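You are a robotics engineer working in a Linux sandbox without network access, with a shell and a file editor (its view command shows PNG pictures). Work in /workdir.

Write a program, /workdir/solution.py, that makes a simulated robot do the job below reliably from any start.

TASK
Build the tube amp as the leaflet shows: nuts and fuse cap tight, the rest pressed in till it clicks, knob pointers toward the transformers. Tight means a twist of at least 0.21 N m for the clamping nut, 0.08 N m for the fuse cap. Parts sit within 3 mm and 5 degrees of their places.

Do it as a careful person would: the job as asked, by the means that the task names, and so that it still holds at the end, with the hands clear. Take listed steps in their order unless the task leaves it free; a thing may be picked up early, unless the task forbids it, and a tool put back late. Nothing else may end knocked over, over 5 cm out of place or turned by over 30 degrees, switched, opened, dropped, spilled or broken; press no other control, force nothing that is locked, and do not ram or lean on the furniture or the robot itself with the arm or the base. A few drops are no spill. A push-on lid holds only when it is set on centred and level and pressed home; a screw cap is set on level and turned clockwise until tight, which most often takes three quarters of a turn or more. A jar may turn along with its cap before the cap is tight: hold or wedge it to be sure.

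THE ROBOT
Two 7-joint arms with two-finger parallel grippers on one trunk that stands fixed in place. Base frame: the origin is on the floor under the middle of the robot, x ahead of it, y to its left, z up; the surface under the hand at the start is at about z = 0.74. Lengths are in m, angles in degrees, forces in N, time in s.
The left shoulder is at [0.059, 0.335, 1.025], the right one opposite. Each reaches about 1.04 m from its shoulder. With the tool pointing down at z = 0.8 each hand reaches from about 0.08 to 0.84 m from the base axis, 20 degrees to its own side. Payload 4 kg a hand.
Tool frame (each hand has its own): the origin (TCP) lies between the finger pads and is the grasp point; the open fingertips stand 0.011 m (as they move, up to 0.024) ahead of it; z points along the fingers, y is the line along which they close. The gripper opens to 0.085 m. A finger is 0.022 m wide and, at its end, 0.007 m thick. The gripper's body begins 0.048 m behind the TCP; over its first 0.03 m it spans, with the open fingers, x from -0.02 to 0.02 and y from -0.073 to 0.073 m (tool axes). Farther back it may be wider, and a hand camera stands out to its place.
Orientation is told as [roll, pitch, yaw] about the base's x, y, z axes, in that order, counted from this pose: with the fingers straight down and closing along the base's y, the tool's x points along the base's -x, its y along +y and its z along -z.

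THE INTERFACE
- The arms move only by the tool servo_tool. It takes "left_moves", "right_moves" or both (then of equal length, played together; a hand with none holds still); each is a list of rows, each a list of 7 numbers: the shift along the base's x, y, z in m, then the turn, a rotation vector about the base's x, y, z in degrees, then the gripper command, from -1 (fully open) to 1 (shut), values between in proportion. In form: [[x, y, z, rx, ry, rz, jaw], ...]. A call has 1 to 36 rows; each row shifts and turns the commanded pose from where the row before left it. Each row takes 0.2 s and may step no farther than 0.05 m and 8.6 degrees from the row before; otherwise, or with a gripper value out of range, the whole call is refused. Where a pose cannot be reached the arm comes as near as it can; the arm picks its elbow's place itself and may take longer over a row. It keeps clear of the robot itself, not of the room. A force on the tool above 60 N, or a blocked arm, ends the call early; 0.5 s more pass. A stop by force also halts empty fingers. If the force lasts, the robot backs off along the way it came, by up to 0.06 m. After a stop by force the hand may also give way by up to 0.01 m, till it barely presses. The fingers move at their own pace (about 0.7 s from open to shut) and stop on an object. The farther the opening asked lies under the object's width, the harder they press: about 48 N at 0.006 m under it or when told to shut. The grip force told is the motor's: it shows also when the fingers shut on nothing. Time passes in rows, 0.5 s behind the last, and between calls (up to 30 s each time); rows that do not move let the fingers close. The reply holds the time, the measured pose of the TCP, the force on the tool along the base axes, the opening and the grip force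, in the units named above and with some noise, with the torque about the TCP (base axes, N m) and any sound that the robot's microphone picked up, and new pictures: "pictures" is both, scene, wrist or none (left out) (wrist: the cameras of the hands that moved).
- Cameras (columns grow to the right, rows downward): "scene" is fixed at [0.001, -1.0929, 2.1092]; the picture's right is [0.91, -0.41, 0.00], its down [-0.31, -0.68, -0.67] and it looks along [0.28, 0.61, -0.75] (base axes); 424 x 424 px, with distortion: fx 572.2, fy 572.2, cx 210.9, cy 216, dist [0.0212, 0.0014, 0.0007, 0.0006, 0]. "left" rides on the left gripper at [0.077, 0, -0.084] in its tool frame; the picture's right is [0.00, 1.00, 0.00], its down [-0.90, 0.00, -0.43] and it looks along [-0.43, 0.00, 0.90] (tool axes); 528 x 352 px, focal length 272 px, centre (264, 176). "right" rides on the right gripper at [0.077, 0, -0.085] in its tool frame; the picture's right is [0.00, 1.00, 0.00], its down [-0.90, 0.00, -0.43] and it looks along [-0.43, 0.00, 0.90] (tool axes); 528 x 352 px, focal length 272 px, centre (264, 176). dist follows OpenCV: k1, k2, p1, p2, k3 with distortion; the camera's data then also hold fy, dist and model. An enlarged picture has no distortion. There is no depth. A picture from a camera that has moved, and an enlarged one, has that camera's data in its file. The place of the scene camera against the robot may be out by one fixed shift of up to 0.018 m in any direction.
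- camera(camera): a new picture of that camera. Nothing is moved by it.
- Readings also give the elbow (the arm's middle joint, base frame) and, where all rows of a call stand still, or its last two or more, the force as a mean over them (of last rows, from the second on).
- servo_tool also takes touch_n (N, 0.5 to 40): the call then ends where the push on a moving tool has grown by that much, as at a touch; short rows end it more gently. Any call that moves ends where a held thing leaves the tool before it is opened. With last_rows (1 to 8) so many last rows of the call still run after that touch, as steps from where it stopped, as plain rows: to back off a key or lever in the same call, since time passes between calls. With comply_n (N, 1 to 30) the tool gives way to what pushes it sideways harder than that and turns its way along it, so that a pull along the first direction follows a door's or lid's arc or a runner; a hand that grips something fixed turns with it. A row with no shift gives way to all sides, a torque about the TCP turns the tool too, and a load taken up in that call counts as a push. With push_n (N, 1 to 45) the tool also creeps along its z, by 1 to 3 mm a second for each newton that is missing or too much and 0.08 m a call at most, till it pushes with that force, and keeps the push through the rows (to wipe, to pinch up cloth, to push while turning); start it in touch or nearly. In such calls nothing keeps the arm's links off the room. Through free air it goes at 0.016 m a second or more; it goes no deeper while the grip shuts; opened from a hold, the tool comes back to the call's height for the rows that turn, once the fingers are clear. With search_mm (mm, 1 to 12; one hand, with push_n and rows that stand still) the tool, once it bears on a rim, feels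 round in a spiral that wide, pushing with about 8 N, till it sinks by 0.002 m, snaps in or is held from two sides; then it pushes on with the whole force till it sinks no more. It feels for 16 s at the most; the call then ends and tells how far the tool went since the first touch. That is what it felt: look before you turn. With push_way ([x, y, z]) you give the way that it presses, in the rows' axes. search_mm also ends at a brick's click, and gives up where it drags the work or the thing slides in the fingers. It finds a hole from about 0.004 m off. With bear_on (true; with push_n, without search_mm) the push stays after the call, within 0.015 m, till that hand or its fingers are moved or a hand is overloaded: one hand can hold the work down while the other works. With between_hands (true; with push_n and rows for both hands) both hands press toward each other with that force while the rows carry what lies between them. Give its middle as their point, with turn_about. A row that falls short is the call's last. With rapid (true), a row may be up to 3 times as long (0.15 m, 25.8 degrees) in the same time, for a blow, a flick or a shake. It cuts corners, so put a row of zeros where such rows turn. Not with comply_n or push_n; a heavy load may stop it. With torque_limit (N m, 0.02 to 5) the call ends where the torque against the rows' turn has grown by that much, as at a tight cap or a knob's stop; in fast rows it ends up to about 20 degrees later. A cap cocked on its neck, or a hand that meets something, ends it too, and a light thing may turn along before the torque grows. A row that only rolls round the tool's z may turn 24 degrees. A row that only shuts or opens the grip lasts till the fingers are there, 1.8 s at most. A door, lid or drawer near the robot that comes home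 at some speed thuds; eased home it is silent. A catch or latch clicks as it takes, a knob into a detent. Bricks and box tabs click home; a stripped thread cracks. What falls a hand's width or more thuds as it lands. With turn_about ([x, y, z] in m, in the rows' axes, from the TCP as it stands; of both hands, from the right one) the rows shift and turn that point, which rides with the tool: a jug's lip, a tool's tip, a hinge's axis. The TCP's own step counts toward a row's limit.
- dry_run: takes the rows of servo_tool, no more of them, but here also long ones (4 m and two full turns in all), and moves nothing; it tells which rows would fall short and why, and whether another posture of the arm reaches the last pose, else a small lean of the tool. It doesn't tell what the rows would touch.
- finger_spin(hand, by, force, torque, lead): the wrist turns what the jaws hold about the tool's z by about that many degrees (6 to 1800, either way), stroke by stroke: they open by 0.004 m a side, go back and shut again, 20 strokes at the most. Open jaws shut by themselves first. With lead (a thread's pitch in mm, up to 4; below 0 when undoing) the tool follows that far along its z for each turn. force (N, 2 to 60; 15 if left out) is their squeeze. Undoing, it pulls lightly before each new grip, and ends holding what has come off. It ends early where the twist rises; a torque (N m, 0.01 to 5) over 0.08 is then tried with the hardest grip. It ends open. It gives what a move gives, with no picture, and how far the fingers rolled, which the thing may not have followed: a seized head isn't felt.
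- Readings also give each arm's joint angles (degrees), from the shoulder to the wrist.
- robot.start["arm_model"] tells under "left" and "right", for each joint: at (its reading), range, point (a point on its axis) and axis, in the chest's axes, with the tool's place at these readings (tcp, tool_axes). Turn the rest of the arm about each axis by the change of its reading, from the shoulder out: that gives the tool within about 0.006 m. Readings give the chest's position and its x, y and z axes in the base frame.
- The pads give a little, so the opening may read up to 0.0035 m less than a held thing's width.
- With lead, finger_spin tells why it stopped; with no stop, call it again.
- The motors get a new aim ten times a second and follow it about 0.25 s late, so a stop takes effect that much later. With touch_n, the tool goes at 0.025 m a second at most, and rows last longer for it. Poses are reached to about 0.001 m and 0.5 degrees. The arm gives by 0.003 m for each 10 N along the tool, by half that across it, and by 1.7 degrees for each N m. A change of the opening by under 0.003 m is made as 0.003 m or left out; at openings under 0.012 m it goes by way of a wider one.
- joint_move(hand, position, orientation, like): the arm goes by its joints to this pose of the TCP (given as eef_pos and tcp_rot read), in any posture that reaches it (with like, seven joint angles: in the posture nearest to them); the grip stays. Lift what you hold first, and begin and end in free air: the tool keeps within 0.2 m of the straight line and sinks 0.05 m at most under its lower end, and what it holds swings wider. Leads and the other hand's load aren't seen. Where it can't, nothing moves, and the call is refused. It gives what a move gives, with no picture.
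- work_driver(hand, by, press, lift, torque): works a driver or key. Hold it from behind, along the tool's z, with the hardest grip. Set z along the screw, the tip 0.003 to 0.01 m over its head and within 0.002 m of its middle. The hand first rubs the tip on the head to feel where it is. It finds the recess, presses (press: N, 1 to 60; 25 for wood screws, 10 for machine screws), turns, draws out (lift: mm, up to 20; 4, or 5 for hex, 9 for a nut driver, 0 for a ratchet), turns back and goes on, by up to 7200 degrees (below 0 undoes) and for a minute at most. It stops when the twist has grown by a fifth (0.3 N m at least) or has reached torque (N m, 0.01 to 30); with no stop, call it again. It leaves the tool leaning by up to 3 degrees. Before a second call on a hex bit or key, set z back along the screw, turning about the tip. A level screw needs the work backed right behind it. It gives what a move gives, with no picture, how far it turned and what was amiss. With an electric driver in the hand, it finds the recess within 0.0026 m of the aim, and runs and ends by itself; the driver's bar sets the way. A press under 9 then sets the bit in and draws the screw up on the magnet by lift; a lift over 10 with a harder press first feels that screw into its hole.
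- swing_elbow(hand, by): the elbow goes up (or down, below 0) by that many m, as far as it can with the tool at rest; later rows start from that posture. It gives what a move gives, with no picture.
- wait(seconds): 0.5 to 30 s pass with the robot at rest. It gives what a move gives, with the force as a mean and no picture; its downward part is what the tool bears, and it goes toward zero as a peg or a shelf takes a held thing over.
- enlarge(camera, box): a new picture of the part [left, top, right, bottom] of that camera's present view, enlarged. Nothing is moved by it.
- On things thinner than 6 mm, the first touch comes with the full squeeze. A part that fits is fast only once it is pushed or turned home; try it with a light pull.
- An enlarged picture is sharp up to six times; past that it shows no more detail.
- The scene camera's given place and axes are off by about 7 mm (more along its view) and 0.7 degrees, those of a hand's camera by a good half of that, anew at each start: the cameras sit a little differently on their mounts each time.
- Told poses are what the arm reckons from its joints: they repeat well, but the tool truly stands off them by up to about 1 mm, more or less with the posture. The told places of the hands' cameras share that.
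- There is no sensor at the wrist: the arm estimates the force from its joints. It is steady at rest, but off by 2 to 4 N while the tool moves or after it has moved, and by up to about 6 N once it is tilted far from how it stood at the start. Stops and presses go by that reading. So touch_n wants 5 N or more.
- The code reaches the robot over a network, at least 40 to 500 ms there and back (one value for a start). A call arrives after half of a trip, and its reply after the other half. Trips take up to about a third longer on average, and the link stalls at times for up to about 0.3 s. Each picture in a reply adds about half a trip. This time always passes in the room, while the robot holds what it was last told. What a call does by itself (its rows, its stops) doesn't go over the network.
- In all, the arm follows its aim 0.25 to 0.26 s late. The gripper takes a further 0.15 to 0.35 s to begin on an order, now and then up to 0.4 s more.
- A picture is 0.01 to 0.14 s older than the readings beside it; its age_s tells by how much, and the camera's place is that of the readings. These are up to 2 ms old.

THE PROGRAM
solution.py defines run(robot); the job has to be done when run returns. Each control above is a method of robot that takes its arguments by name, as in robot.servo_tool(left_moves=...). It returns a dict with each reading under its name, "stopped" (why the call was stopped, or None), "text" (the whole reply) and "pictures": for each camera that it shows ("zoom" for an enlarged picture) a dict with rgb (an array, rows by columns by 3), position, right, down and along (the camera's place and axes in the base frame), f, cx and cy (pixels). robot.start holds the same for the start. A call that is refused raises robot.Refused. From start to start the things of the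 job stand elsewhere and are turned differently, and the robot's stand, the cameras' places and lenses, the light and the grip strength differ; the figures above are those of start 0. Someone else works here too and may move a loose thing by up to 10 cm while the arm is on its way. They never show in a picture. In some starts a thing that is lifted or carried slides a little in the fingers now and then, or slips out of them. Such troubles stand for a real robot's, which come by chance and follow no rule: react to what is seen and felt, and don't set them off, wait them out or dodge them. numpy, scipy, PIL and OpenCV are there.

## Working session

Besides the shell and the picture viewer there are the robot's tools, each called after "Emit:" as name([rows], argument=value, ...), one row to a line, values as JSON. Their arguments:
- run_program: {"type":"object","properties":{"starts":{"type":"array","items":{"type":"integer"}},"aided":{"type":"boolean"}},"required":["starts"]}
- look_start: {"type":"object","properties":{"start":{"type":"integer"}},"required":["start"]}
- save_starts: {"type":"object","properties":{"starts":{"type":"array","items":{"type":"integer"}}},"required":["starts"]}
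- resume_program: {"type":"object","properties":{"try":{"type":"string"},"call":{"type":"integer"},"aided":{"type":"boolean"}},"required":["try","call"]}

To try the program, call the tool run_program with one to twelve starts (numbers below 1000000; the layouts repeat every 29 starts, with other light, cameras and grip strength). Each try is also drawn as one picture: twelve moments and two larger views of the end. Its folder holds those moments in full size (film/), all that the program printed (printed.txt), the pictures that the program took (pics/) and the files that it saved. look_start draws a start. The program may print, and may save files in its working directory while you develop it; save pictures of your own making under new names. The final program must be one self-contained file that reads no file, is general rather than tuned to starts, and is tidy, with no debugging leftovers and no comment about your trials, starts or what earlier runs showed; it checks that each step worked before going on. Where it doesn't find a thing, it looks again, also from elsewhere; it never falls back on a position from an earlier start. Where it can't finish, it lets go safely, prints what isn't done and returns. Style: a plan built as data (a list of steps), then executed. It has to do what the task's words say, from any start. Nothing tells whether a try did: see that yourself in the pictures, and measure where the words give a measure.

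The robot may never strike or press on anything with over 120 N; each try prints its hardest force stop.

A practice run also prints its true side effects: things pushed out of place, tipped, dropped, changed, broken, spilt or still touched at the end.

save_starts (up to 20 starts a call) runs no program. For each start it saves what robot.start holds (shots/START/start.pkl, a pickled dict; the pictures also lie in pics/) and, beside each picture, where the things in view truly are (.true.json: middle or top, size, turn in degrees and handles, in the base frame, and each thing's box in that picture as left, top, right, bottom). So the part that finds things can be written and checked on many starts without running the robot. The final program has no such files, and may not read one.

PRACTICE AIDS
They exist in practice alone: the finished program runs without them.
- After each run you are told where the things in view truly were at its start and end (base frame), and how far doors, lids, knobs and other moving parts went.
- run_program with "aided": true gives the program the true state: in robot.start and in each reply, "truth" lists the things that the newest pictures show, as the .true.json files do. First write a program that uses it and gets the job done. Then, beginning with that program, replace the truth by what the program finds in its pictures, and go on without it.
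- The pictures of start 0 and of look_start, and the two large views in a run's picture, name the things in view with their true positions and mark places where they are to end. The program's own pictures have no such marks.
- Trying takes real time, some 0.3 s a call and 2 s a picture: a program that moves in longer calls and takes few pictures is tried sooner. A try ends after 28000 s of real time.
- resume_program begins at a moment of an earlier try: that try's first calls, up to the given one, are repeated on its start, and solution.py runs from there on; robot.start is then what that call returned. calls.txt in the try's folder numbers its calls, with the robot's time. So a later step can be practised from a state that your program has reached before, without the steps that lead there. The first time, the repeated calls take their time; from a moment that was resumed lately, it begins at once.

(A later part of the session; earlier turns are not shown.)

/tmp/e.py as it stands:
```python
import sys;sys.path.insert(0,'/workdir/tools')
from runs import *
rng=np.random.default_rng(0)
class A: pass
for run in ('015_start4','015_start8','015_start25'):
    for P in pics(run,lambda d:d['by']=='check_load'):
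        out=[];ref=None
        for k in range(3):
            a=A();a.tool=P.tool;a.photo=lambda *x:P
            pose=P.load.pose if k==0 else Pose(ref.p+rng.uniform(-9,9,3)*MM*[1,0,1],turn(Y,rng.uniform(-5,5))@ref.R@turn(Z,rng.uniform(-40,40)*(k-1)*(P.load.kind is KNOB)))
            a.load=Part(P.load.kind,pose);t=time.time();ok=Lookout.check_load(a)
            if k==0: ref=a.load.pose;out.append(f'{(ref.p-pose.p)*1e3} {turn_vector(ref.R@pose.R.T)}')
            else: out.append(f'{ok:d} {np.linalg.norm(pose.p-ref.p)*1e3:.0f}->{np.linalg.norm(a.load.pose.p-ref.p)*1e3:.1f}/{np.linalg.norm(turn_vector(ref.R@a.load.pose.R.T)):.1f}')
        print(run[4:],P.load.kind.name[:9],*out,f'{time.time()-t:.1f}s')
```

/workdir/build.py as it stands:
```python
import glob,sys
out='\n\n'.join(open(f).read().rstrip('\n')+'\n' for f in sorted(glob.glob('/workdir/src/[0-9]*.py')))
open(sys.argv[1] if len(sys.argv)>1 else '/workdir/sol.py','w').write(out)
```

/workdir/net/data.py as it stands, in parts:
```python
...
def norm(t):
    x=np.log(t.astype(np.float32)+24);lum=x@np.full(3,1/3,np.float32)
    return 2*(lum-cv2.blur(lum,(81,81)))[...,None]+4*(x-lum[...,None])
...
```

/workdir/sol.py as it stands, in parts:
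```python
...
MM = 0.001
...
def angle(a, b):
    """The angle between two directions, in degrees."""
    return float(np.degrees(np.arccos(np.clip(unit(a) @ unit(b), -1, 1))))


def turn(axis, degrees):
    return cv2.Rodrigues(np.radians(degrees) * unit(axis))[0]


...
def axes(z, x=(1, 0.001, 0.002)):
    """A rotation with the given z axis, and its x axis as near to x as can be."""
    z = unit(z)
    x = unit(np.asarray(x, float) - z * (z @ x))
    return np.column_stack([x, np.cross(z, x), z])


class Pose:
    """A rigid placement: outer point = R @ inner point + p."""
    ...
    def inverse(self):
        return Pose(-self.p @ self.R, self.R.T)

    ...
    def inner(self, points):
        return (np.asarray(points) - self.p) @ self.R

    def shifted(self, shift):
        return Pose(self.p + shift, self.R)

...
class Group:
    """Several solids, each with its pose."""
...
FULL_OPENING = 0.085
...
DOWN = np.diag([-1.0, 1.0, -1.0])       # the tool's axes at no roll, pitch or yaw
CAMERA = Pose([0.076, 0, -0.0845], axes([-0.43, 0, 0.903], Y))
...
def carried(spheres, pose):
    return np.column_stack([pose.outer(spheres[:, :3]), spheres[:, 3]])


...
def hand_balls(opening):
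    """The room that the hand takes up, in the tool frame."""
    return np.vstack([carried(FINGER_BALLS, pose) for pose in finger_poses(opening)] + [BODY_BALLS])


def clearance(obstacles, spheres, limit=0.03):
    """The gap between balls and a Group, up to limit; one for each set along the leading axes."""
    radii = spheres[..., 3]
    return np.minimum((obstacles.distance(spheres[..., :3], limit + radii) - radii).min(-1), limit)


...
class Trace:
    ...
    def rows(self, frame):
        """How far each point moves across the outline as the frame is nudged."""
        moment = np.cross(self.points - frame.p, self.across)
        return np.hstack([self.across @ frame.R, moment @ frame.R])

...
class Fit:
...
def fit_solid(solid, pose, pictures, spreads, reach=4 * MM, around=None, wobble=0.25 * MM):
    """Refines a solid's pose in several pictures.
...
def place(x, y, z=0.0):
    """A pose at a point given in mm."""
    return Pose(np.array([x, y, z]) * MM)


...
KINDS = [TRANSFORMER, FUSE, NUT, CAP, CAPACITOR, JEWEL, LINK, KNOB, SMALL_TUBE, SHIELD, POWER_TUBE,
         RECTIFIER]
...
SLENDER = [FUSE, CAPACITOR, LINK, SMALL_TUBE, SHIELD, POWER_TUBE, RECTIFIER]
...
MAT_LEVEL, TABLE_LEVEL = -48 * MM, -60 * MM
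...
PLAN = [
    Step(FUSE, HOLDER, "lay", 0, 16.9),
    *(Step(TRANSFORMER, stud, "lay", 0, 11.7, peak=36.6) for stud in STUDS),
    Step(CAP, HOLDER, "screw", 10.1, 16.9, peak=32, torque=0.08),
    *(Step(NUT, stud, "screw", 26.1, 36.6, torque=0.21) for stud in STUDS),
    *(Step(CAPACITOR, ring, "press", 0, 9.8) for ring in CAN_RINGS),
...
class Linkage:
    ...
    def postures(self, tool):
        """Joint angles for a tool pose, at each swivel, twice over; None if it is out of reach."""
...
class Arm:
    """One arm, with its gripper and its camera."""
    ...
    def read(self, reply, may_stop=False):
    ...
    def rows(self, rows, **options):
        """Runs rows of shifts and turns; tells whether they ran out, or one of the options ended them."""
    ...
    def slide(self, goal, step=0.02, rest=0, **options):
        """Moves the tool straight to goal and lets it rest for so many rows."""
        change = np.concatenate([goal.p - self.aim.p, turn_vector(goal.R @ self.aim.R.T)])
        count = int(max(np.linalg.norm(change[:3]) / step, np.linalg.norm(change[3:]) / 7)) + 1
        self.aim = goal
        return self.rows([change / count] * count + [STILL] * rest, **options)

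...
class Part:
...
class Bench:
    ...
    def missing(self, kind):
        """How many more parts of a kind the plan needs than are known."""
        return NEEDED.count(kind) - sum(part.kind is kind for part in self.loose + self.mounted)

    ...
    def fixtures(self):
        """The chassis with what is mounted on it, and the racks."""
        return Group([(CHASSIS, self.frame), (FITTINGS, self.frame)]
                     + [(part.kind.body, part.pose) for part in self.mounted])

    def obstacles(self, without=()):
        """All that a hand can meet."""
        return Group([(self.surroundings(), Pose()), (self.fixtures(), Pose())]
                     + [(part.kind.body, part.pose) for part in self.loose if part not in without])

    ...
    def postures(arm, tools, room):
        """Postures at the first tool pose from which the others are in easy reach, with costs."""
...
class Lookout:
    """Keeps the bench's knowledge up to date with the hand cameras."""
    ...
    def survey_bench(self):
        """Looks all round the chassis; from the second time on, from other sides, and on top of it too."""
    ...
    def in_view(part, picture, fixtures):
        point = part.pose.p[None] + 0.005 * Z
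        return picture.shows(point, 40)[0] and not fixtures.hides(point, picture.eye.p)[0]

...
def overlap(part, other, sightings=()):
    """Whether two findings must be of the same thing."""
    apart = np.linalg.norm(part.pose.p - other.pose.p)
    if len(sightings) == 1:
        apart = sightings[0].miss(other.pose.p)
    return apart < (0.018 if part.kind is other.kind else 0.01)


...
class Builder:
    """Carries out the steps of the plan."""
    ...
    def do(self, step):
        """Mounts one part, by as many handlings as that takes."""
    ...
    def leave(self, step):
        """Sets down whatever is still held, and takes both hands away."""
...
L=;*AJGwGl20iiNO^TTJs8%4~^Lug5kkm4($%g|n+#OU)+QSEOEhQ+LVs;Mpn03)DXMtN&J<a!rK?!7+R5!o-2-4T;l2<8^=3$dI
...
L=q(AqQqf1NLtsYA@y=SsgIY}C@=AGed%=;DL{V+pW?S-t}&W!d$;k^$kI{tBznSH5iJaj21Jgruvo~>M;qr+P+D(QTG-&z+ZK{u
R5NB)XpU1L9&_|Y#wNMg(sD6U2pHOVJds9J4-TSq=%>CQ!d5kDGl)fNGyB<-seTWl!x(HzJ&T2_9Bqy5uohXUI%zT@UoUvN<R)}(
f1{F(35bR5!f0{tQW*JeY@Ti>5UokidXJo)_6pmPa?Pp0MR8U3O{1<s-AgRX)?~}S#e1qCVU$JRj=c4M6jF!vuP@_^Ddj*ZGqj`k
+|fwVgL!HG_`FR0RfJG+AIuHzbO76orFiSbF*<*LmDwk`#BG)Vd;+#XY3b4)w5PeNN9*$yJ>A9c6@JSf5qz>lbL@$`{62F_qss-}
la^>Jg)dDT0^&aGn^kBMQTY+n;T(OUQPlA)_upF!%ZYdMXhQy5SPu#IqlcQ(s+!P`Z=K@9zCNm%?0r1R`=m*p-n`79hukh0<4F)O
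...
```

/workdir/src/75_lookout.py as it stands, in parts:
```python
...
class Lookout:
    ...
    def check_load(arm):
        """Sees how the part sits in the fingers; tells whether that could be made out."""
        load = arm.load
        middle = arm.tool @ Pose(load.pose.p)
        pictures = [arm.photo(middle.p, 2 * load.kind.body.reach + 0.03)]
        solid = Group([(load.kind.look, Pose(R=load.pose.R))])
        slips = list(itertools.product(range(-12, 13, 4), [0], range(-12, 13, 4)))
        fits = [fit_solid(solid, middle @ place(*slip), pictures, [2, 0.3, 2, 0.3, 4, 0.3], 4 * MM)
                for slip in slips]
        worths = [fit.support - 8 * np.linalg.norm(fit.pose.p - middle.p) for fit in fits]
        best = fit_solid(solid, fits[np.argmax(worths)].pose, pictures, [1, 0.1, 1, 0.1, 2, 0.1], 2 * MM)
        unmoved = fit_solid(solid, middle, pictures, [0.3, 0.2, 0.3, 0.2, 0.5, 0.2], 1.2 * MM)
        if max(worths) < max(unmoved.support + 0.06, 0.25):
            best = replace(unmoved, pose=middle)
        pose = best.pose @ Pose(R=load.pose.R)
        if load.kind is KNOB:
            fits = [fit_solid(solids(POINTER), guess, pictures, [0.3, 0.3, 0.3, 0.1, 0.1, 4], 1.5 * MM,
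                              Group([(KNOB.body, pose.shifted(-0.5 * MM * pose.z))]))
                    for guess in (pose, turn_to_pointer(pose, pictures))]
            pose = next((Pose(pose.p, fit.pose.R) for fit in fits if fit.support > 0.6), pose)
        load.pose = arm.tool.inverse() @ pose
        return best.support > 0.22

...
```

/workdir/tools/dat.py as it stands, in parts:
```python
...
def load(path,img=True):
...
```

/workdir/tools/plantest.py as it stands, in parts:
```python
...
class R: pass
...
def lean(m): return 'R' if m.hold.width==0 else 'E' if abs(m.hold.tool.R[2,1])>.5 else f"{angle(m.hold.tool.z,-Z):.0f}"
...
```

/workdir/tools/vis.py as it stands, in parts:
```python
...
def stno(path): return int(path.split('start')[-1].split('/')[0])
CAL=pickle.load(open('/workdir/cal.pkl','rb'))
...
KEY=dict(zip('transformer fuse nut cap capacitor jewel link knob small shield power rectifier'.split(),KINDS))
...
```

View /tmp/a.png

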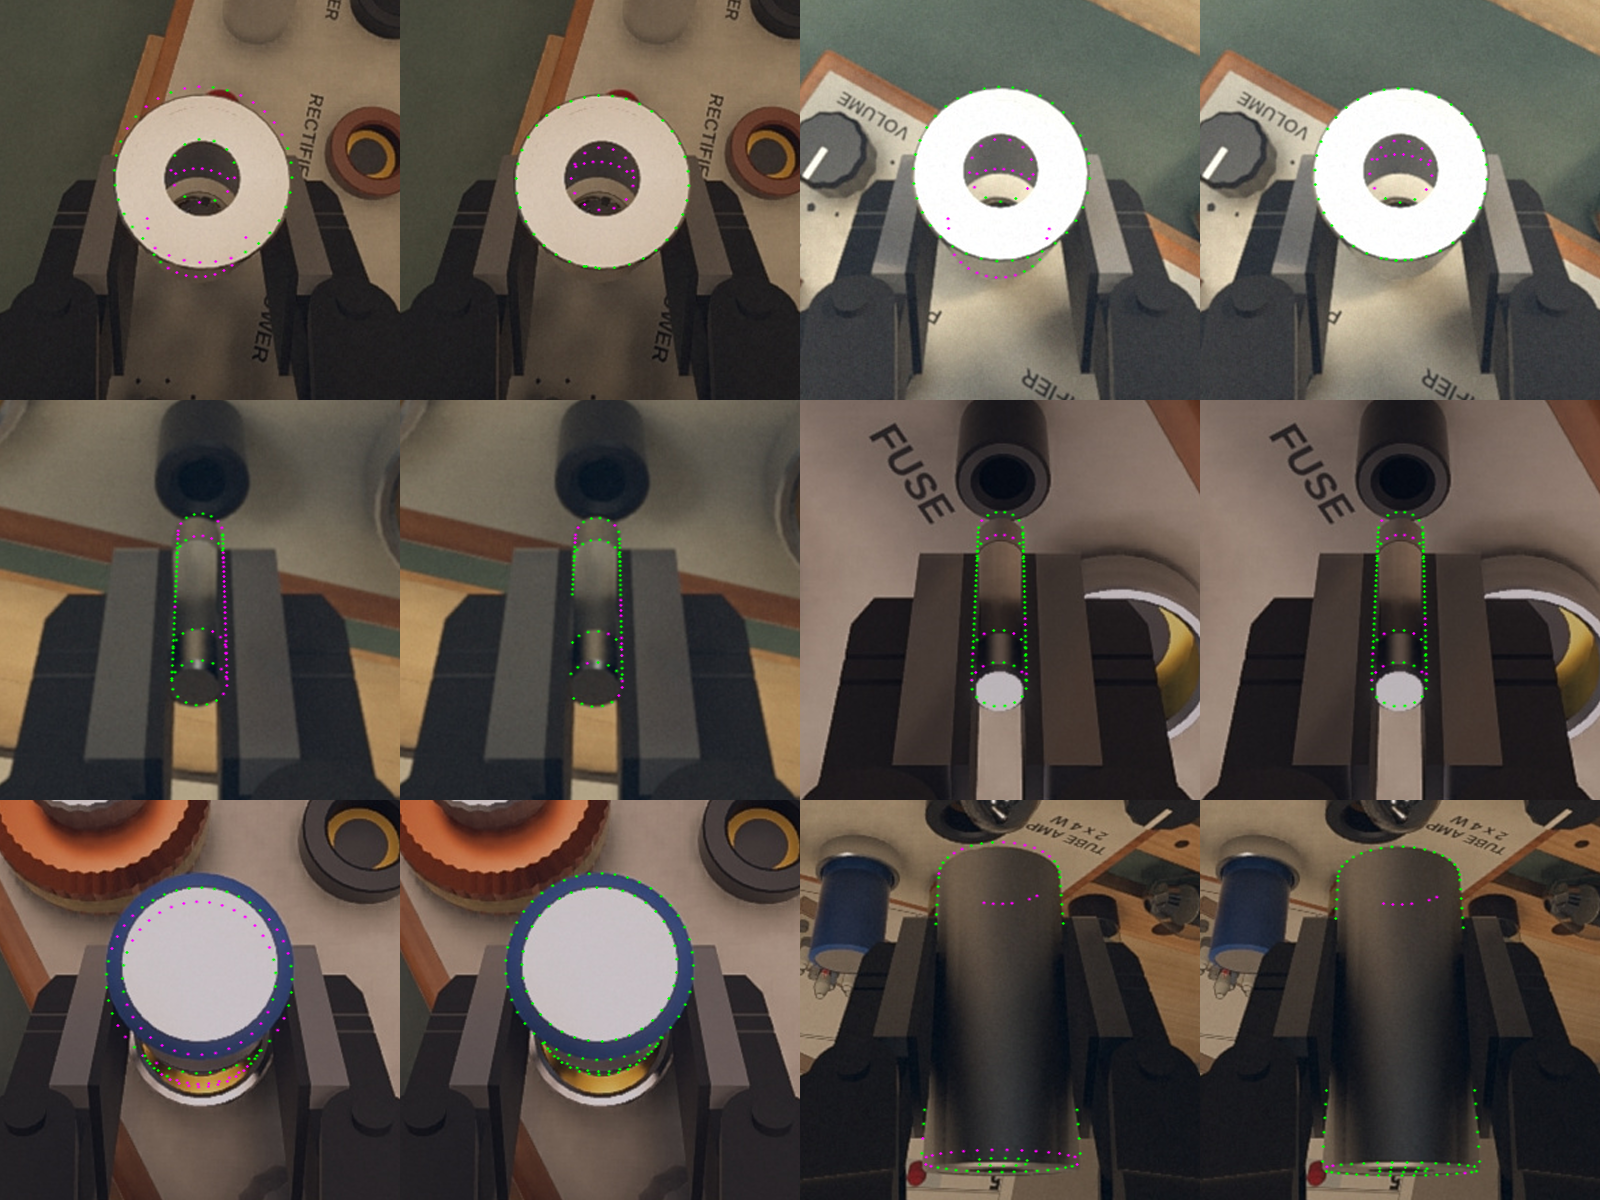

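```bash
cd /workdir && python3 - <<'E'
f='src/75_lookout.py'
s=open(f).read()
a=s.index('        slips = list(');b=s.index('        pose = best.pose @ Pose(R=load')
s=s[:a]+'''        unmoved = fit_solid(solid, middle, pictures, [0.3, 0.4, 0.3, 0.3, 0.5, 0.3], 1.2 * MM)

        def worth(fit):
            change = middle.inverse() @ fit.pose
            evidence = 0.1 + (fit.support - 0.1) * fit.points / max(unmoved.points, fit.points, 1)
            return evidence - 10 * np.linalg.norm(change.p) - 0.012 * angle(change.z, Z)

        best = max((fit_solid(solid, middle @ place(x, 0, z), pictures, [2, 0.3, 2, 0.3, 3, 0.3], 4 * MM)
                    for x, z in itertools.product(range(-12, 13, 4), repeat=2)), key=worth)
        if worth(best) > max(unmoved.support + 0.06, 0.22):
            best = fit_solid(solid, best.pose, pictures, [1, 0.1, 1, 0.1, 1, 0.1], 1.2 * MM)
        else:
            best = replace(unmoved, pose=middle)
'''+s[b:]
open(f,'w').write(s)
E
python3 build.py; export OMP_NUM_THREADS=1 OPENBLAS_NUM_THREADS=1; sed -i 's/uniform(-9,9,3)/uniform(-4,4,3)*k/; s/uniform(-5,5)/uniform(-2,2)*k/' /tmp/e.py; python3 /tmp/e.py | sed 's/-0\. / 0. /g; s/-0\.]/ 0.]/g; s/  */ /g; s/\[ *0\. 0\. 0\.\]//g'
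```

```text
start4 fuse   1 4->3.8/1.9 1 8->2.3/0.2 0.9s
start4 ring tran   1 4->1.5/1.1 1 5->1.5/1.2 1.3s
start4 ring tran   1 4->0.3/0.7 1 8->0.3/0.7 1.3s
start4 fuse cap   1 3->0.8/0.6 1 7->0.9/0.7 1.0s
start4 clamping   1 1->0.9/0.6 1 7->0.8/0.2 1.2s
start4 clamping   1 4->0.3/0.8 1 7->0.3/0.7 1.3s
start4 can capac [ 1.77 -0.02 2.63] [ 0.03 -1.8 -0.03] 1 3->0.0/0.0 1 8->0.0/0.0 0.8s
start4 can capac   1 1->1.1/1.8 1 8->0.7/0.1 1.0s
start4 lamp jewe   1 2->0.8/1.8 1 8->0.3/0.8 0.8s
start4 bridging   1 5->0.8/1.1 1 11->0.9/1.2 0.8s
start4 bridging   1 2->2.4/1.7 1 7->0.8/5.1 0.8s
start4 pointer k  [ 0. 0. -0.58] 1 2->2.0/1.9 1 7->0.5/0.8 1.1s
start4 pointer k  [ 0.01 0. -0.02] 1 4->3.9/1.7 1 6->0.0/0.9 1.0s
start4 small tub [1.32 0.06 2.53] [-0.03 -0.06 0.05] 1 3->0.1/0.1 1 2->2.5/3.7 1.0s
start4 small tub   1 3->2.8/1.4 1 8->1.0/0.3 1.0s
start4 tube shie [-0.94 -0.04 -0.65] [ 0.11 2.13 -0.06] 1 5->0.1/0.2 1 7->0.2/0.3 0.6s
start4 tube shie [-2.61 -0.04 1. ] [-0.01 -1. -0.01] 1 1->0.0/0.0 1 7->2.0/3.9 0.7s
start4 power tub   1 2->1.9/1.3 1 9->0.5/0.4 1.0s
start4 power tub   1 4->0.6/0.6 1 8->0.6/0.7 1.0s
start4 rectifier   1 2->0.5/0.5 1 5->4.5/3.8 1.0s
start4 rectifier   1 2->0.1/0.4 1 7->0.2/0.3 1.0s
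start8 fuse   1 4->4.3/0.9 1 2->1.7/3.3 0.9s
start8 ring tran   1 5->0.5/0.8 1 6->0.5/0.8 1.2s
start8 ring tran   1 2->1.7/1.2 1 5->0.5/0.9 1.3s
start8 fuse cap   1 3->0.5/0.4 1 7->0.4/0.4 1.0s
start8 clamping   1 4->1.0/0.9 1 7->0.7/0.7 1.0s
start8 clamping   1 3->0.3/0.6 1 6->0.3/0.6 1.1s
start8 clamping   1 3->0.4/0.9 1 8->0.5/1.0 1.0s
start8 can capac   1 3->0.3/0.1 1 5->0.3/0.1 0.8s
start8 can capac   1 1->0.9/0.3 1 7->0.5/0.5 0.9s
start8 lamp jewe   1 5->1.7/0.6 1 7->1.2/4.7 0.8s
start8 bridging   1 3->3.3/0.2 1 7->1.4/0.4 0.9s
start8 pointer k  [0. 0. 0.15] 1 3->0.5/0.3 1 4->3.9/2.6 1.1s
start8 pointer k  [-1.29 0. 0.74] 1 4->0.4/0.3 1 6->0.4/0.6 1.1s
start8 pointer k  [0. 0. 0.43] 1 4->0.5/0.4 1 7->0.6/1.0 1.1s
start8 small tub   1 3->0.8/0.7 1 7->6.6/1.0 1.1s
start8 small tub   1 3->0.2/0.8 1 9->2.5/3.3 1.0s
start8 tube shie   1 2->0.9/0.4 1 4->0.9/0.3 0.7s
start8 tube shie [-1.37 -0.06 1.05] [ 0. -1.07 0. ] 1 5->0.1/0.0 1 5->0.1/0.0 0.8s
start8 power tub   1 3->0.4/0.3 1 8->0.6/0.3 1.0s
start8 power tub   1 4->1.4/0.2 1 9->1.3/0.2 1.0s
start8 rectifier   1 5->0.3/0.2 1 8->0.3/0.2 1.0s
start25 fuse   1 2->4.1/0.6 1 4->4.2/3.1 0.9s
start25 ring tran   1 2->1.7/0.3 1 3->0.6/0.1 1.3s
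start25 ring tran   1 4->0.5/0.9 1 5->0.5/0.8 1.3s
start25 fuse cap   1 2->0.4/0.3 1 2->2.1/2.7 0.9s
start25 clamping   1 4->0.8/0.5 1 6->0.8/0.4 1.1s
start25 clamping   1 2->1.1/0.8 1 5->1.3/0.9 1.2s
start25 can capac   1 1->1.1/0.6 1 3->0.9/1.0 0.9s
start25 can capac [2.68 0.06 0.11] [-0.03 0.63 -0.03] 1 1->1.3/0.4 1 8->0.1/0.0 0.9s
start25 lamp jewe   1 5->4.9/1.0 1 8->3.0/5.7 0.8s
start25 bridging   1 3->0.8/0.8 1 8->2.5/0.2 0.7s
start25 pointer k  [ 0. 0. 0.09] 1 3->0.3/0.1 1 5->0.4/0.3 1.1s
start25 pointer k  [ 0. 0. -0.11] 1 5->0.1/0.8 1 5->0.1/1.2 1.1s
start25 small tub   1 3->1.3/2.5 1 7->6.7/0.5 1.0s
start25 small tub   1 2->2.1/1.4 1 5->2.1/1.4 1.0s
start25 small tub   1 3->2.8/1.4 1 9->2.8/0.3 1.0s
start25 tube shie [-0.11 -0.45 0.54] [ 0.05 -0.17 -0.05] 1 2->0.2/0.1 1 4->0.2/0.1 0.6s
start25 tube shie   1 4->0.4/0.4 1 8->1.4/1.2 0.8s
start25 power tub   1 5->0.8/0.3 1 3->0.8/0.4 0.9s
start25 power tub   1 4->1.0/0.5 1 3->1.4/0.5 0.9s
start25 rectifier   1 3->0.6/0.2 1 5->0.6/0.2 0.9s
```

```bash
cd /workdir && cat > tools/mock.py <<'E'
"""mock.py layouts [fault rate] [seed]: job logic and routes against an ideal robot"""
from plantest import *
import sol,traceback
class World:
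    class Refused(Exception): pass
    def __init__(s,path,rate,seed):
        s.start=dict(pickle.load(open('/workdir/shots/0/start.pkl','rb')));s.r=dict(s.start);s.rate=rate;s.rng=np.random.default_rng(seed)
        s.parts=[Part(KEY[o['k']],o['pose']) for o in L[path]];s.rng.shuffle(s.parts);s.held=None;s.latched=set();s.t=0;s.n=0;s.out=[]
    def fault(s,k=1): return s.rng.random()<s.rate*k
    def set(s,h,tool,q=None,text='',stopped=None):
        arm=s.b.arms[h=='right'];s.n+=1
        if q is None:
            F=arm.linkage.postures(tool)
            if F is None: s.out.append('UNREACH');q=arm.joints
            else: q=F[abs(F-arm.joints).sum(1).argmin()]
        s.r.update({h+'_eef_pos':tool.p,h+'_tcp_rot':Rotation.from_matrix(tool.R@DOWN).as_euler('xyz',degrees=True),h+'_joint angles':q,'text':text,'stopped':stopped})
        if s.held and s.held[2]==h: s.held[0].pose=tool@s.held[1]
        return s.r
    def throw(s,p):
        for _ in range(500):
            up=Z if p.kind not in SLENDER and s.rng.random()<.6 else X
            q=s.b.frame.inner(p.pose.p)+s.rng.uniform(-.1,.1,3)*(1+_/100);q[2]=MAT_LEVEL-(p.kind.skin[:,:3]@up).min()
            pose=s.b.frame@Pose(q,turn(Z,s.rng.uniform(0,360))@axes(up,Y).T)
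            G=Group([(s.b.fixtures(),Pose())]+[(o.kind.body,o.pose) for o in s.parts if o is not p])
            if -.19<q[0]<.13 and abs(q[1])<.36 and clearance(G,carried(p.kind.skin,pose))>.002: p.pose=pose;s.out.append(f'<{(q[:2]*1e3).round()}>');return
    def joint_move(s,hand,position,orientation,like):
        if s.fault(.05): raise s.Refused('no')
        s.t+=.7+abs(like-s.r[hand+'_joint angles']*np.ones(7)).max()/19
        r=s.set(hand,Pose(position,Rotation.from_euler('xyz',orientation,degrees=True).as_matrix()@DOWN),np.array(like))
        if s.held and s.fault(.4): s.throw(s.held[0]);s.held=None;r[hand+'_width']=0;r['stopped']='left the tool'
        return r
    def servo_tool(s,left_moves=None,right_moves=None,**o):
        h='left' if left_moves else 'right';rows=np.array(left_moves or right_moves);arm=s.b.arms[h=='right'];tool=arm.tool;s.t+=.2*len(rows)+.6
        G=Group([(s.b.obstacles(s.b.loose),Pose())]);worst=1
        for r in rows:
            tool=Pose(tool.p+r[:3],cv2.Rodrigues(np.radians(r[3:6]))[0]@tool.R)
            if 'touch_n' not in o: worst=min(worst,clearance(G,carried(hand_balls(round(arm.opening,3)),tool)))
        if worst<-.001: s.out.append(f'HIT{worst*1e3:.0f}@{sys._getframe(3).f_code.co_name}')
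        w=(1-rows[-1,6])/2*FULL_OPENING
        if s.held and w>.003: s.held=None
        if w<.001 and not s.held and arm.opening>.003 and s.grasp and np.linalg.norm(s.grasp[0].pose.p-s.grasp[1].part.pose.p)<.005:
            s.held=(s.grasp[0],tool.inverse()@s.grasp[0].pose,h,s.grasp[1].hold.width);s.grasp=None
        s.r[h+'_width']=s.held[3]-.0007 if s.held else w
        return s.set(h,tool)
    def wait(s,seconds): s.r.update(text='',stopped=None);s.t+=1;return s.r
    def finger_spin(s,hand,**k): s.held=None;s.r.update(text='',stopped='rose to the torque' if s.rng.random()<.6 else None);s.t+=50;return s.r
    def enlarge(s,camera,box):
        e=s.b.arms[camera=='right'].tool@CAMERA;k=528/(box[2]-box[0]);s.pics+=1
        return dict(text='',pictures=dict(zoom=dict(rgb=np.zeros((352,528,3),np.uint8),f=272*k,cx=(264-box[0])*k,cy=(176-box[1])*k,position=e.p,right=e.R[:,0],down=e.R[:,1],along=e.z)))
def run(path,rate,seed):
    W=World(path,rate,seed);B=Builder(W);b=W.b=B.bench;W.grasp=None;W.pics=0
    b.frame=CAL[path][0];b.leaflet=LEAF[path];b.active=b.arms[0]
    for a in b.arms: a.chassis=b.frame
    def study(pictures):
        fx=b.fixtures();vis=lambda p:[q for q in pictures if Lookout.in_view(p,q,fx)]
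        new=[Part(p.kind,p.pose,W.rng.uniform(.6,1),.6,9,vis(p)) for p in W.parts if vis(p) and all(np.linalg.norm(p.pose.p-m.pose.p)>.006 or m.kind is not p.kind for m in b.mounted)]
        b.loose=[p for p in b.loose if len(vis(p))<2 and not any(overlap(p,n) for n in new)]+new
    B.lookout.study=study
    def fit_part(kind,guess,*a,**k):
        c=[p for p in W.parts if p.kind is kind and np.linalg.norm(p.pose.p-guess.p)<.008]
        return Fit(c[0].pose,.6,100,0) if c else Fit(guess.shifted(.01*X),.1,100,0)
    sol.fit_part=fit_part;sol.fit_solid=lambda solid,pose,*a,**k:Fit(pose,.6,100,0)
    def lower(arm,goal,beyond=0): arm.slide(goal,touch_n=7)
    def press(arm,force,floor):
        if force>30 and W.rng.random()<(.3 if force<40 else .9): arm.sounds.append('snap')
    Arm.lower,Arm.press=lower,press
    ap=B.approach
    def approach(m):
        W.out.append(f"{'' if m.part.kind is step.kind else '('+m.part.kind.name+')'}{m.arm.side[0]}{lean(m)}{'F' if m.final else 'S' if m.goal.z[2]>.9 else 'L'}{m.cost:.0f}")
        r=ap(m);p=min((p for p in W.parts if p.kind is m.part.kind),key=lambda p:np.linalg.norm(p.pose.p-m.part.pose.p));W.grasp=p,m
        if not m.hold.width: p.pose=m.goal;W.grasp=None
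        if W.fault(): W.throw(p)
        return r
    B.approach=approach;sol.print=lambda x:W.out.append('{'+x.split(': ')[1][:34]+'}')
    t0=time.time();B.lookout.survey_bench();res=[f'missing {[k.name for k in KINDS if b.missing(k)]}']*any(map(b.missing,KINDS))
    for i,step in enumerate(PLAN):
        W.out=[];t1=time.time()
        try: B.do(step)
        except Trouble: W.out.append('FAILED');B.leave(step)
        if len(W.out)>2 or any(o[0] in '{FHU' for o in W.out) or time.time()-t1>20: res.append(f'{i}:{step.kind.name.split()[-1]} '+' '.join(W.out)+f' [{time.time()-t1:.0f}s]')
    B.leave(step);print(stno(path),f'{time.time()-t0:.0f}s t{W.t:.0f} n{W.n} p{W.pics}',' | '.join(res),flush=True)
if __name__=='__main__':
    for n in sys.argv[1].split(','): run([p for p in CAL if stno(p)==int(n)][0],float((sys.argv+[0])[2]),int((sys.argv+[0,0])[3])*100+int(n))
E
export OMP_NUM_THREADS=1 OPENBLAS_NUM_THREADS=1; cd tools; (timeout 550 python3 mock.py 14,20,16,28,0,1,2,3,4,5,7,8 > /tmp/pa.txt 2>&1 & timeout 550 python3 mock.py 9,10,11,12,13,15,17,18,19,6 > /tmp/pb.txt 2>&1; wait); cat /tmp/pa.txt /tmp/pb.txt
```

```text
14 9s t1215 n442 p171 
20 89s t1636 n545 p202 4:nut r90L21 r60S14 r0F2 [7s] | 12:tube lRL23 l90L18 l45F7 [17s] | 16:tube (rectifier tube)l75L22 l110L18 r45F6 [41s] | 17:tube l45F9 HIT-5@approach HIT-11@pick [1s]
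16 26s t1222 n470 p186 9:link r45F15 HIT-21@approach HIT-7@pick [0s] | 15:shield r30F10 HIT-8@approach HIT-7@pick [1s]
28 36s t1660 n544 p201 6:capacitor r45F11 HIT-32@approach HIT-34@pick [1s] | 7:capacitor r60F8 HIT-2@let_go [1s] | 9:link r110L29 r45F12 HIT-2@pick [2s] | 11:knob r110L18 r60S14 r0F1 [4s]
0 27s t1345 n496 p191 
1 13s t1370 n469 p179 7:capacitor l30F8 HIT-4@approach HIT-13@pick [1s] | 17:tube l60S14 HIT-4@let_go r0F1 [2s] | 18:tube l60F10 HIT-3@let_go [0s]
2 21s t1307 n473 p181 14:shield r90L15 r30F6 HIT-6@approach HIT-15@pick [8s]
3 28s t1241 n460 p182 
4 13s t1519 n472 p179 18:tube l60F10 HIT-1@let_go [1s]
5 21s t1176 n439 p175 
7 48s t1320 n477 p187 
8 12s t1488 n477 p179 6:capacitor r45F8 HIT-29@approach HIT-18@pick [1s]
9 18s t1326 n464 p177 7:capacitor r60F12 HIT-2@let_go [1s]
10 62s t1449 n508 p192 16:tube rRL26 HIT-2@roll HIT-2@roll r90L19 l45F6 [41s]
11 30s t1395 n482 p187 6:capacitor r75L27 r30F7 HIT-9@approach HIT-16@pick [11s]
12 55s t1294 n496 p187 5:nut l90L22 l60S13 l0F2 [32s] | 14:shield r45F6 HIT-6@approach HIT-11@pick [1s] | 15:shield r45F8 HIT-17@approach HIT-4@pick [1s]
13 29s t1321 n476 p183 
15 26s t1507 n475 p183 
17 38s t1778 n530 p197 
18 62s t1589 n502 p189 3:cap r60S13 HIT-22@approach HIT-16@pick HIT-15@let_go HIT-7@clear_hand r0F1 [1s] | 16:tube l90L16 r45F6 [39s]
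19 28s t1299 n477 p187 missing ['ring transformer'] | 7:capacitor r45F8 HIT-30@approach HIT-32@pick [1s]
6 84s t1568 n540 p208 0:fuse l15F13 [52s] | 5:nut l90L21 l60S14 r0F4 [7s] | 6:capacitor r60F9 {it does not click.} r15F3 {it does not click.} r15F3 {it does not click.} r15F3 [1s] | 7:capacitor r45F7 HIT-7@pick [0s] | 14:shield rEL18 r45F7 HIT-1@approach HIT-8@pick [6s] | 18:tube l110L16 {there is no clear way for the left} {there is no clear way for the left} {there is no clear way for the left} {there is no clear way for the left} {there is no clear way for the left} {there is no clear way for the left} {there is no clear way for the left} {there is no clear way for the left} {there is no clear way for the left} {there is no clear way for the left} FAILED [3s]
```

```bash
cd /workdir && ls && wc -l src/* && cat dev.py && cat build.py
```

```text
__pycache__
build.py
cal.pkl
collect1.py
dev.py
ex.py
labels.pkl
leaf.pkl
net
pics
runs
shots
sol.py
solution.py
src
src_015
start0
test1.py
tools
    15 src/00_head.py
   229 src/10_geometry.py
    59 src/20_hand.py
   167 src/30_edges.py
   162 src/40_parts.py
   239 src/50_arm.py
   110 src/55_spotter.py
    97 src/60_finding.py
   177 src/70_bench.py
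   299 src/75_lookout.py
   327 src/80_planner.py
   284 src/90_job.py
   904 src/99_weights.py
  3069 total
"""dev harness: logs calls, keeps pictures and state"""
import sys,os,time,pickle,traceback,builtins
os.environ['OPENBLAS_NUM_THREADS']='1'
sys.path.insert(0,'/workdir')
import numpy as np,cv2
cv2.setNumThreads(0)
import sol
np.set_printoptions(precision=2,suppress=True,linewidth=200)
LOG=None;N=[0];T=[0];T0=time.time()
def log(*a): LOG.write(' '.join(str(x) for x in a)+'\n');LOG.flush()
class Proxy:
    def __init__(s,r): s._r=r;s.start=r.start;s.Refused=r.Refused
    def __getattr__(s,name):
        f=getattr(s._r,name)
        def call(**k):
            try: r=f(**k)
            except s.Refused as x: N[0]+=1;log(f'#{N[0]}',name,'REFUSED',x,{a:np.round(b,3) if not isinstance(b,str) else b for a,b in k.items()});raise
            N[0]+=1;T[0]=r.get('t',T[0])
            if name in('camera','enlarge'):
                if 'heard' in r['text']: log('  photo',r['text'][r['text'].index('heard'):][:40])
                return r
            h=k.get('hand') or ('left' if 'left_moves' in k else 'right' if 'right_moves' in k else LAST[0]);LAST[0]=h
            m=k.get(h+'_moves');o={a:b for a,b in k.items() if a not in('hand','position','orientation','like',h+'_moves')}
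            ex=[l for l in r['text'].split('\n') if l and not l.startswith(('left','right','chest','t:','stops so far'))]
            log(f"#{N[0]} t{r['t']:.0f} {name[:5]} {h[0]}",f"n{len(m)} {(np.sum(m,0)[:3]*1e3).round(1)} j{m[-1][6]:.2f}" if m else '',o or '','->',(np.array(r[h+'_eef_pos'])*1e3).round(1),'w%.1f'%(r[h+'_width']*1e3),'F',np.round(r[h+'_force']),*( ['q',np.round(r[h+'_joint angles']).astype(int)] if name=='joint_move' else []),(r['stopped'] or '')[:0],[e.replace('; the commanded pose now lies on the row\'s line, as far along as the tool got','') for e in ex] or '')
            return r
        return call
LAST=['left']
def hook(cls,name,after=None,before=None):
    f=getattr(cls,name)
    def g(self,*a,**k):
        if before: before(self,*a,**k)
        r=f(self,*a,**k)
        if after: after(self,r,*a,**k)
        return r
    setattr(cls,name,g)
def pp(p): return (p.p,p.R)
def parts(L): return [(sol.KINDS.index(p.kind),pp(p.pose),p.support,p.trust) for p in L]
B=[None]
def desc(p):
    q=B[0].bench.frame.inverse()@p.pose
    return f"{p.kind.name} {(q.p*1e3).round(1)} tilt {sol.angle(q.z,sol.Z):.0f} az {np.degrees(np.arctan2(q.z[1],q.z[0])):.0f} sup {p.support:.2f} sure {p.sureness:.1f} n{len(p.views)}"
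def state(name):
    b=B[0].bench
    pickle.dump(dict(n=N[0],frame=pp(b.frame),leaflet=b.leaflet and pp(b.leaflet),loose=parts(b.loose),mounted=parts(b.mounted),active=b.active and b.active.side,
        arms=[(pp(a.mount),a.chassis and pp(a.chassis),a.jaw,pp(a.aim)) for a in b.arms]),open(f'state_{name}.pkl','wb'))
def restore(b,path):
    S=pickle.load(open(path,'rb'));P=lambda x:x and sol.Pose(*x);mk=lambda L:[sol.Part(sol.KINDS[k],P(q),t,s) for k,q,s,t in L]
    b.frame,b.leaflet,b.loose,b.mounted=P(S['frame']),P(S['leaflet']),mk(S['loose']),mk(S['mounted'])
    for a,(m,c,j,aim) in zip(b.arms,S['arms']):
        a.mount,a.chassis,a.jaw,a.aim=P(m),P(c),j,P(aim)
        if a.side==S['active']: b.active=a
    N[0]=S['n'];b.arms[0].sounds=['snap']*sum(p.kind in sol.PRESSED for p in b.mounted);b.arms[1].sounds=[]
def install():
    global LOG
    LOG=open('log.txt','w');PF=open('pics.pkl','wb');K=[0]
    sol.print=lambda *a:(log(*a),builtins.print(*a) if str(a[0]).startswith(('FAILED','Stopped','The amp')) else None)
    def photo(arm,p,*a,**k):
        b=B[0].bench;p.i=K[0];K[0]+=1
        pickle.dump(dict(jpg=cv2.imencode('.jpg',p.rgb[...,::-1],[cv2.IMWRITE_JPEG_QUALITY,95,cv2.IMWRITE_JPEG_SAMPLING_FACTOR,cv2.IMWRITE_JPEG_SAMPLING_FACTOR_444])[1],f=p.f,c=p.centre,told=pp(p.told),mount=pp(arm.mount),tool=pp(p.tool),opening=p.opening,side=p.side,target=p.target,n=N[0],
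            by=sys._getframe(2).f_code.co_name,load=arm.load and parts([arm.load])[0],loose=parts(b.loose),mounted=parts(b.mounted),frame=pp(b.frame)),PF);PF.flush()
    hook(sol.Arm,'photo',photo)
    hook(sol.Builder,'__init__',lambda s,r,*a:B.__setitem__(0,s))
    hook(sol.Builder,'prepare',lambda s,r:[log('frame',s.bench.frame.p*1e3,[a.chassis.p*1e3 for a in s.bench.arms],'leaflet',s.bench.leaflet and s.bench.frame.inner(s.bench.leaflet.p)*1e3)]+[log('  ',desc(p)) for p in s.bench.loose])
    hook(sol.Lookout,'inspect',lambda s,r,p:log(f'  inspect pic{K[0]-1}',desc(r) if r else 'GONE '+p.kind.name))
    lean=lambda m:'roll' if m.hold.width==0 else 'ends' if abs(m.hold.tool.R[2,1])>.5 else f"{sol.angle(m.hold.tool.z,-sol.Z):.0f}"
    hook(sol.Builder,'choose',lambda s,m,*a:log('  move',m and f"{m.part.kind.name} {m.arm.side} lean {lean(m)} cost {m.cost:.1f} {'seat' if m.final else 'stage'} open {m.opening*1e3:.0f} goal {(s.bench.frame.inner(m.goal.p)*1e3).round()} up {m.goal.z[2]:.0f} cpu {time.process_time():.0f}"))
    hook(sol.Lookout,'survey',lambda s,r,t,*a:log(f'  survey {len(t)} pics {len(r)} missing',{k.name:s.bench.missing(k) for k in sol.KINDS if s.bench.missing(k)}))
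    FITS=[];fs,fp,cl=sol.fit_solid,sol.fit_part,sol.Lookout.check_load
    def fit_solid(*a,**k): r=fs(*a,**k);FITS.append(r);del FITS[:-40];return r
    def fit_part(kind,guess,*a,**k):
        r=fp(kind,guess,*a,**k);f=sys._getframe(1)
        if f.f_code.co_name=='check_seat':
            o=f.f_locals['seat'].inverse()@r.pose;log(f'  seen pic{K[0]-1}',(o.p*1e3).round(1),f'tilt {sol.angle(o.z,sol.Z):.1f} spin {sol.turn_vector(o.R)[2]:.1f} sup {r.support:.2f}')
        return r
    def check_load(arm):
        FITS.clear();p=arm.load.pose;r=cl(arm);q=arm.load.pose
        log(f'  load pic{K[0]-1}',r,[round(f.support,2) for f in FITS[:4]],len(FITS),((q.p-p.p)*1e3).round(1),sol.turn_vector(q.R@p.R.T).round(1));return r
    sol.fit_solid,sol.fit_part,sol.Lookout.check_load=fit_solid,fit_part,staticmethod(check_load)
    hook(sol.Lookout,'check_chassis',lambda s,r,arm,st:log(f'  chassis {FITS[-1].support:.2f}',arm.chassis.inner(r.p)*1e3))
    hook(sol.Builder,'line_up',lambda s,r,arm,*a:log('  home',(arm.carrying(r).p*1e3).round(1)))
    hook(sol.Builder,'press_top',before=lambda s,p,*a:log('  top',p.kind.name,(p.pose.outer((p.kind.top+sol.fingertip(0))*sol.Z)*1e3).round(1)))
    def step(s,st):
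        i=[x is st for x in sol.PLAN].index(True);state(i);log(f'=== step {i} {st.kind.name} call {N[0]} t {T[0]:.0f} cpu {time.process_time():.0f} pic{K[0]} real {time.time()-T0:.0f}')
    hook(sol.Builder,'do',before=step)
def run(robot,resume=None,steps=None):
    install();robot=Proxy(robot)
    try:
        if resume is None and steps is None: return sol.run(robot)
        b=sol.Builder(robot)
        if resume: restore(b.bench,resume)
        else: b.prepare()
        for i in steps:
            try: b.do(sol.PLAN[i])
            except Exception:
                log(traceback.format_exc());sol.print('FAILED',i,sol.PLAN[i].kind.name);b.leave(sol.PLAN[i])
        b.leave(sol.PLAN[-1])
    except BaseException: log(traceback.format_exc());raise
    finally: log(f'END call {N[0]} t {T[0]:.0f} cpu {time.process_time():.0f} real {time.time()-T0:.0f} snaps',B[0].bench.heard('snap'),B[0].bench.heard('pop'));state('end')
import glob,sys
out='\n\n'.join(open(f).read().rstrip('\n')+'\n' for f in sorted(glob.glob('/workdir/src/[0-9]*.py')))
open(sys.argv[1] if len(sys.argv)>1 else '/workdir/sol.py','w').write(out)
```

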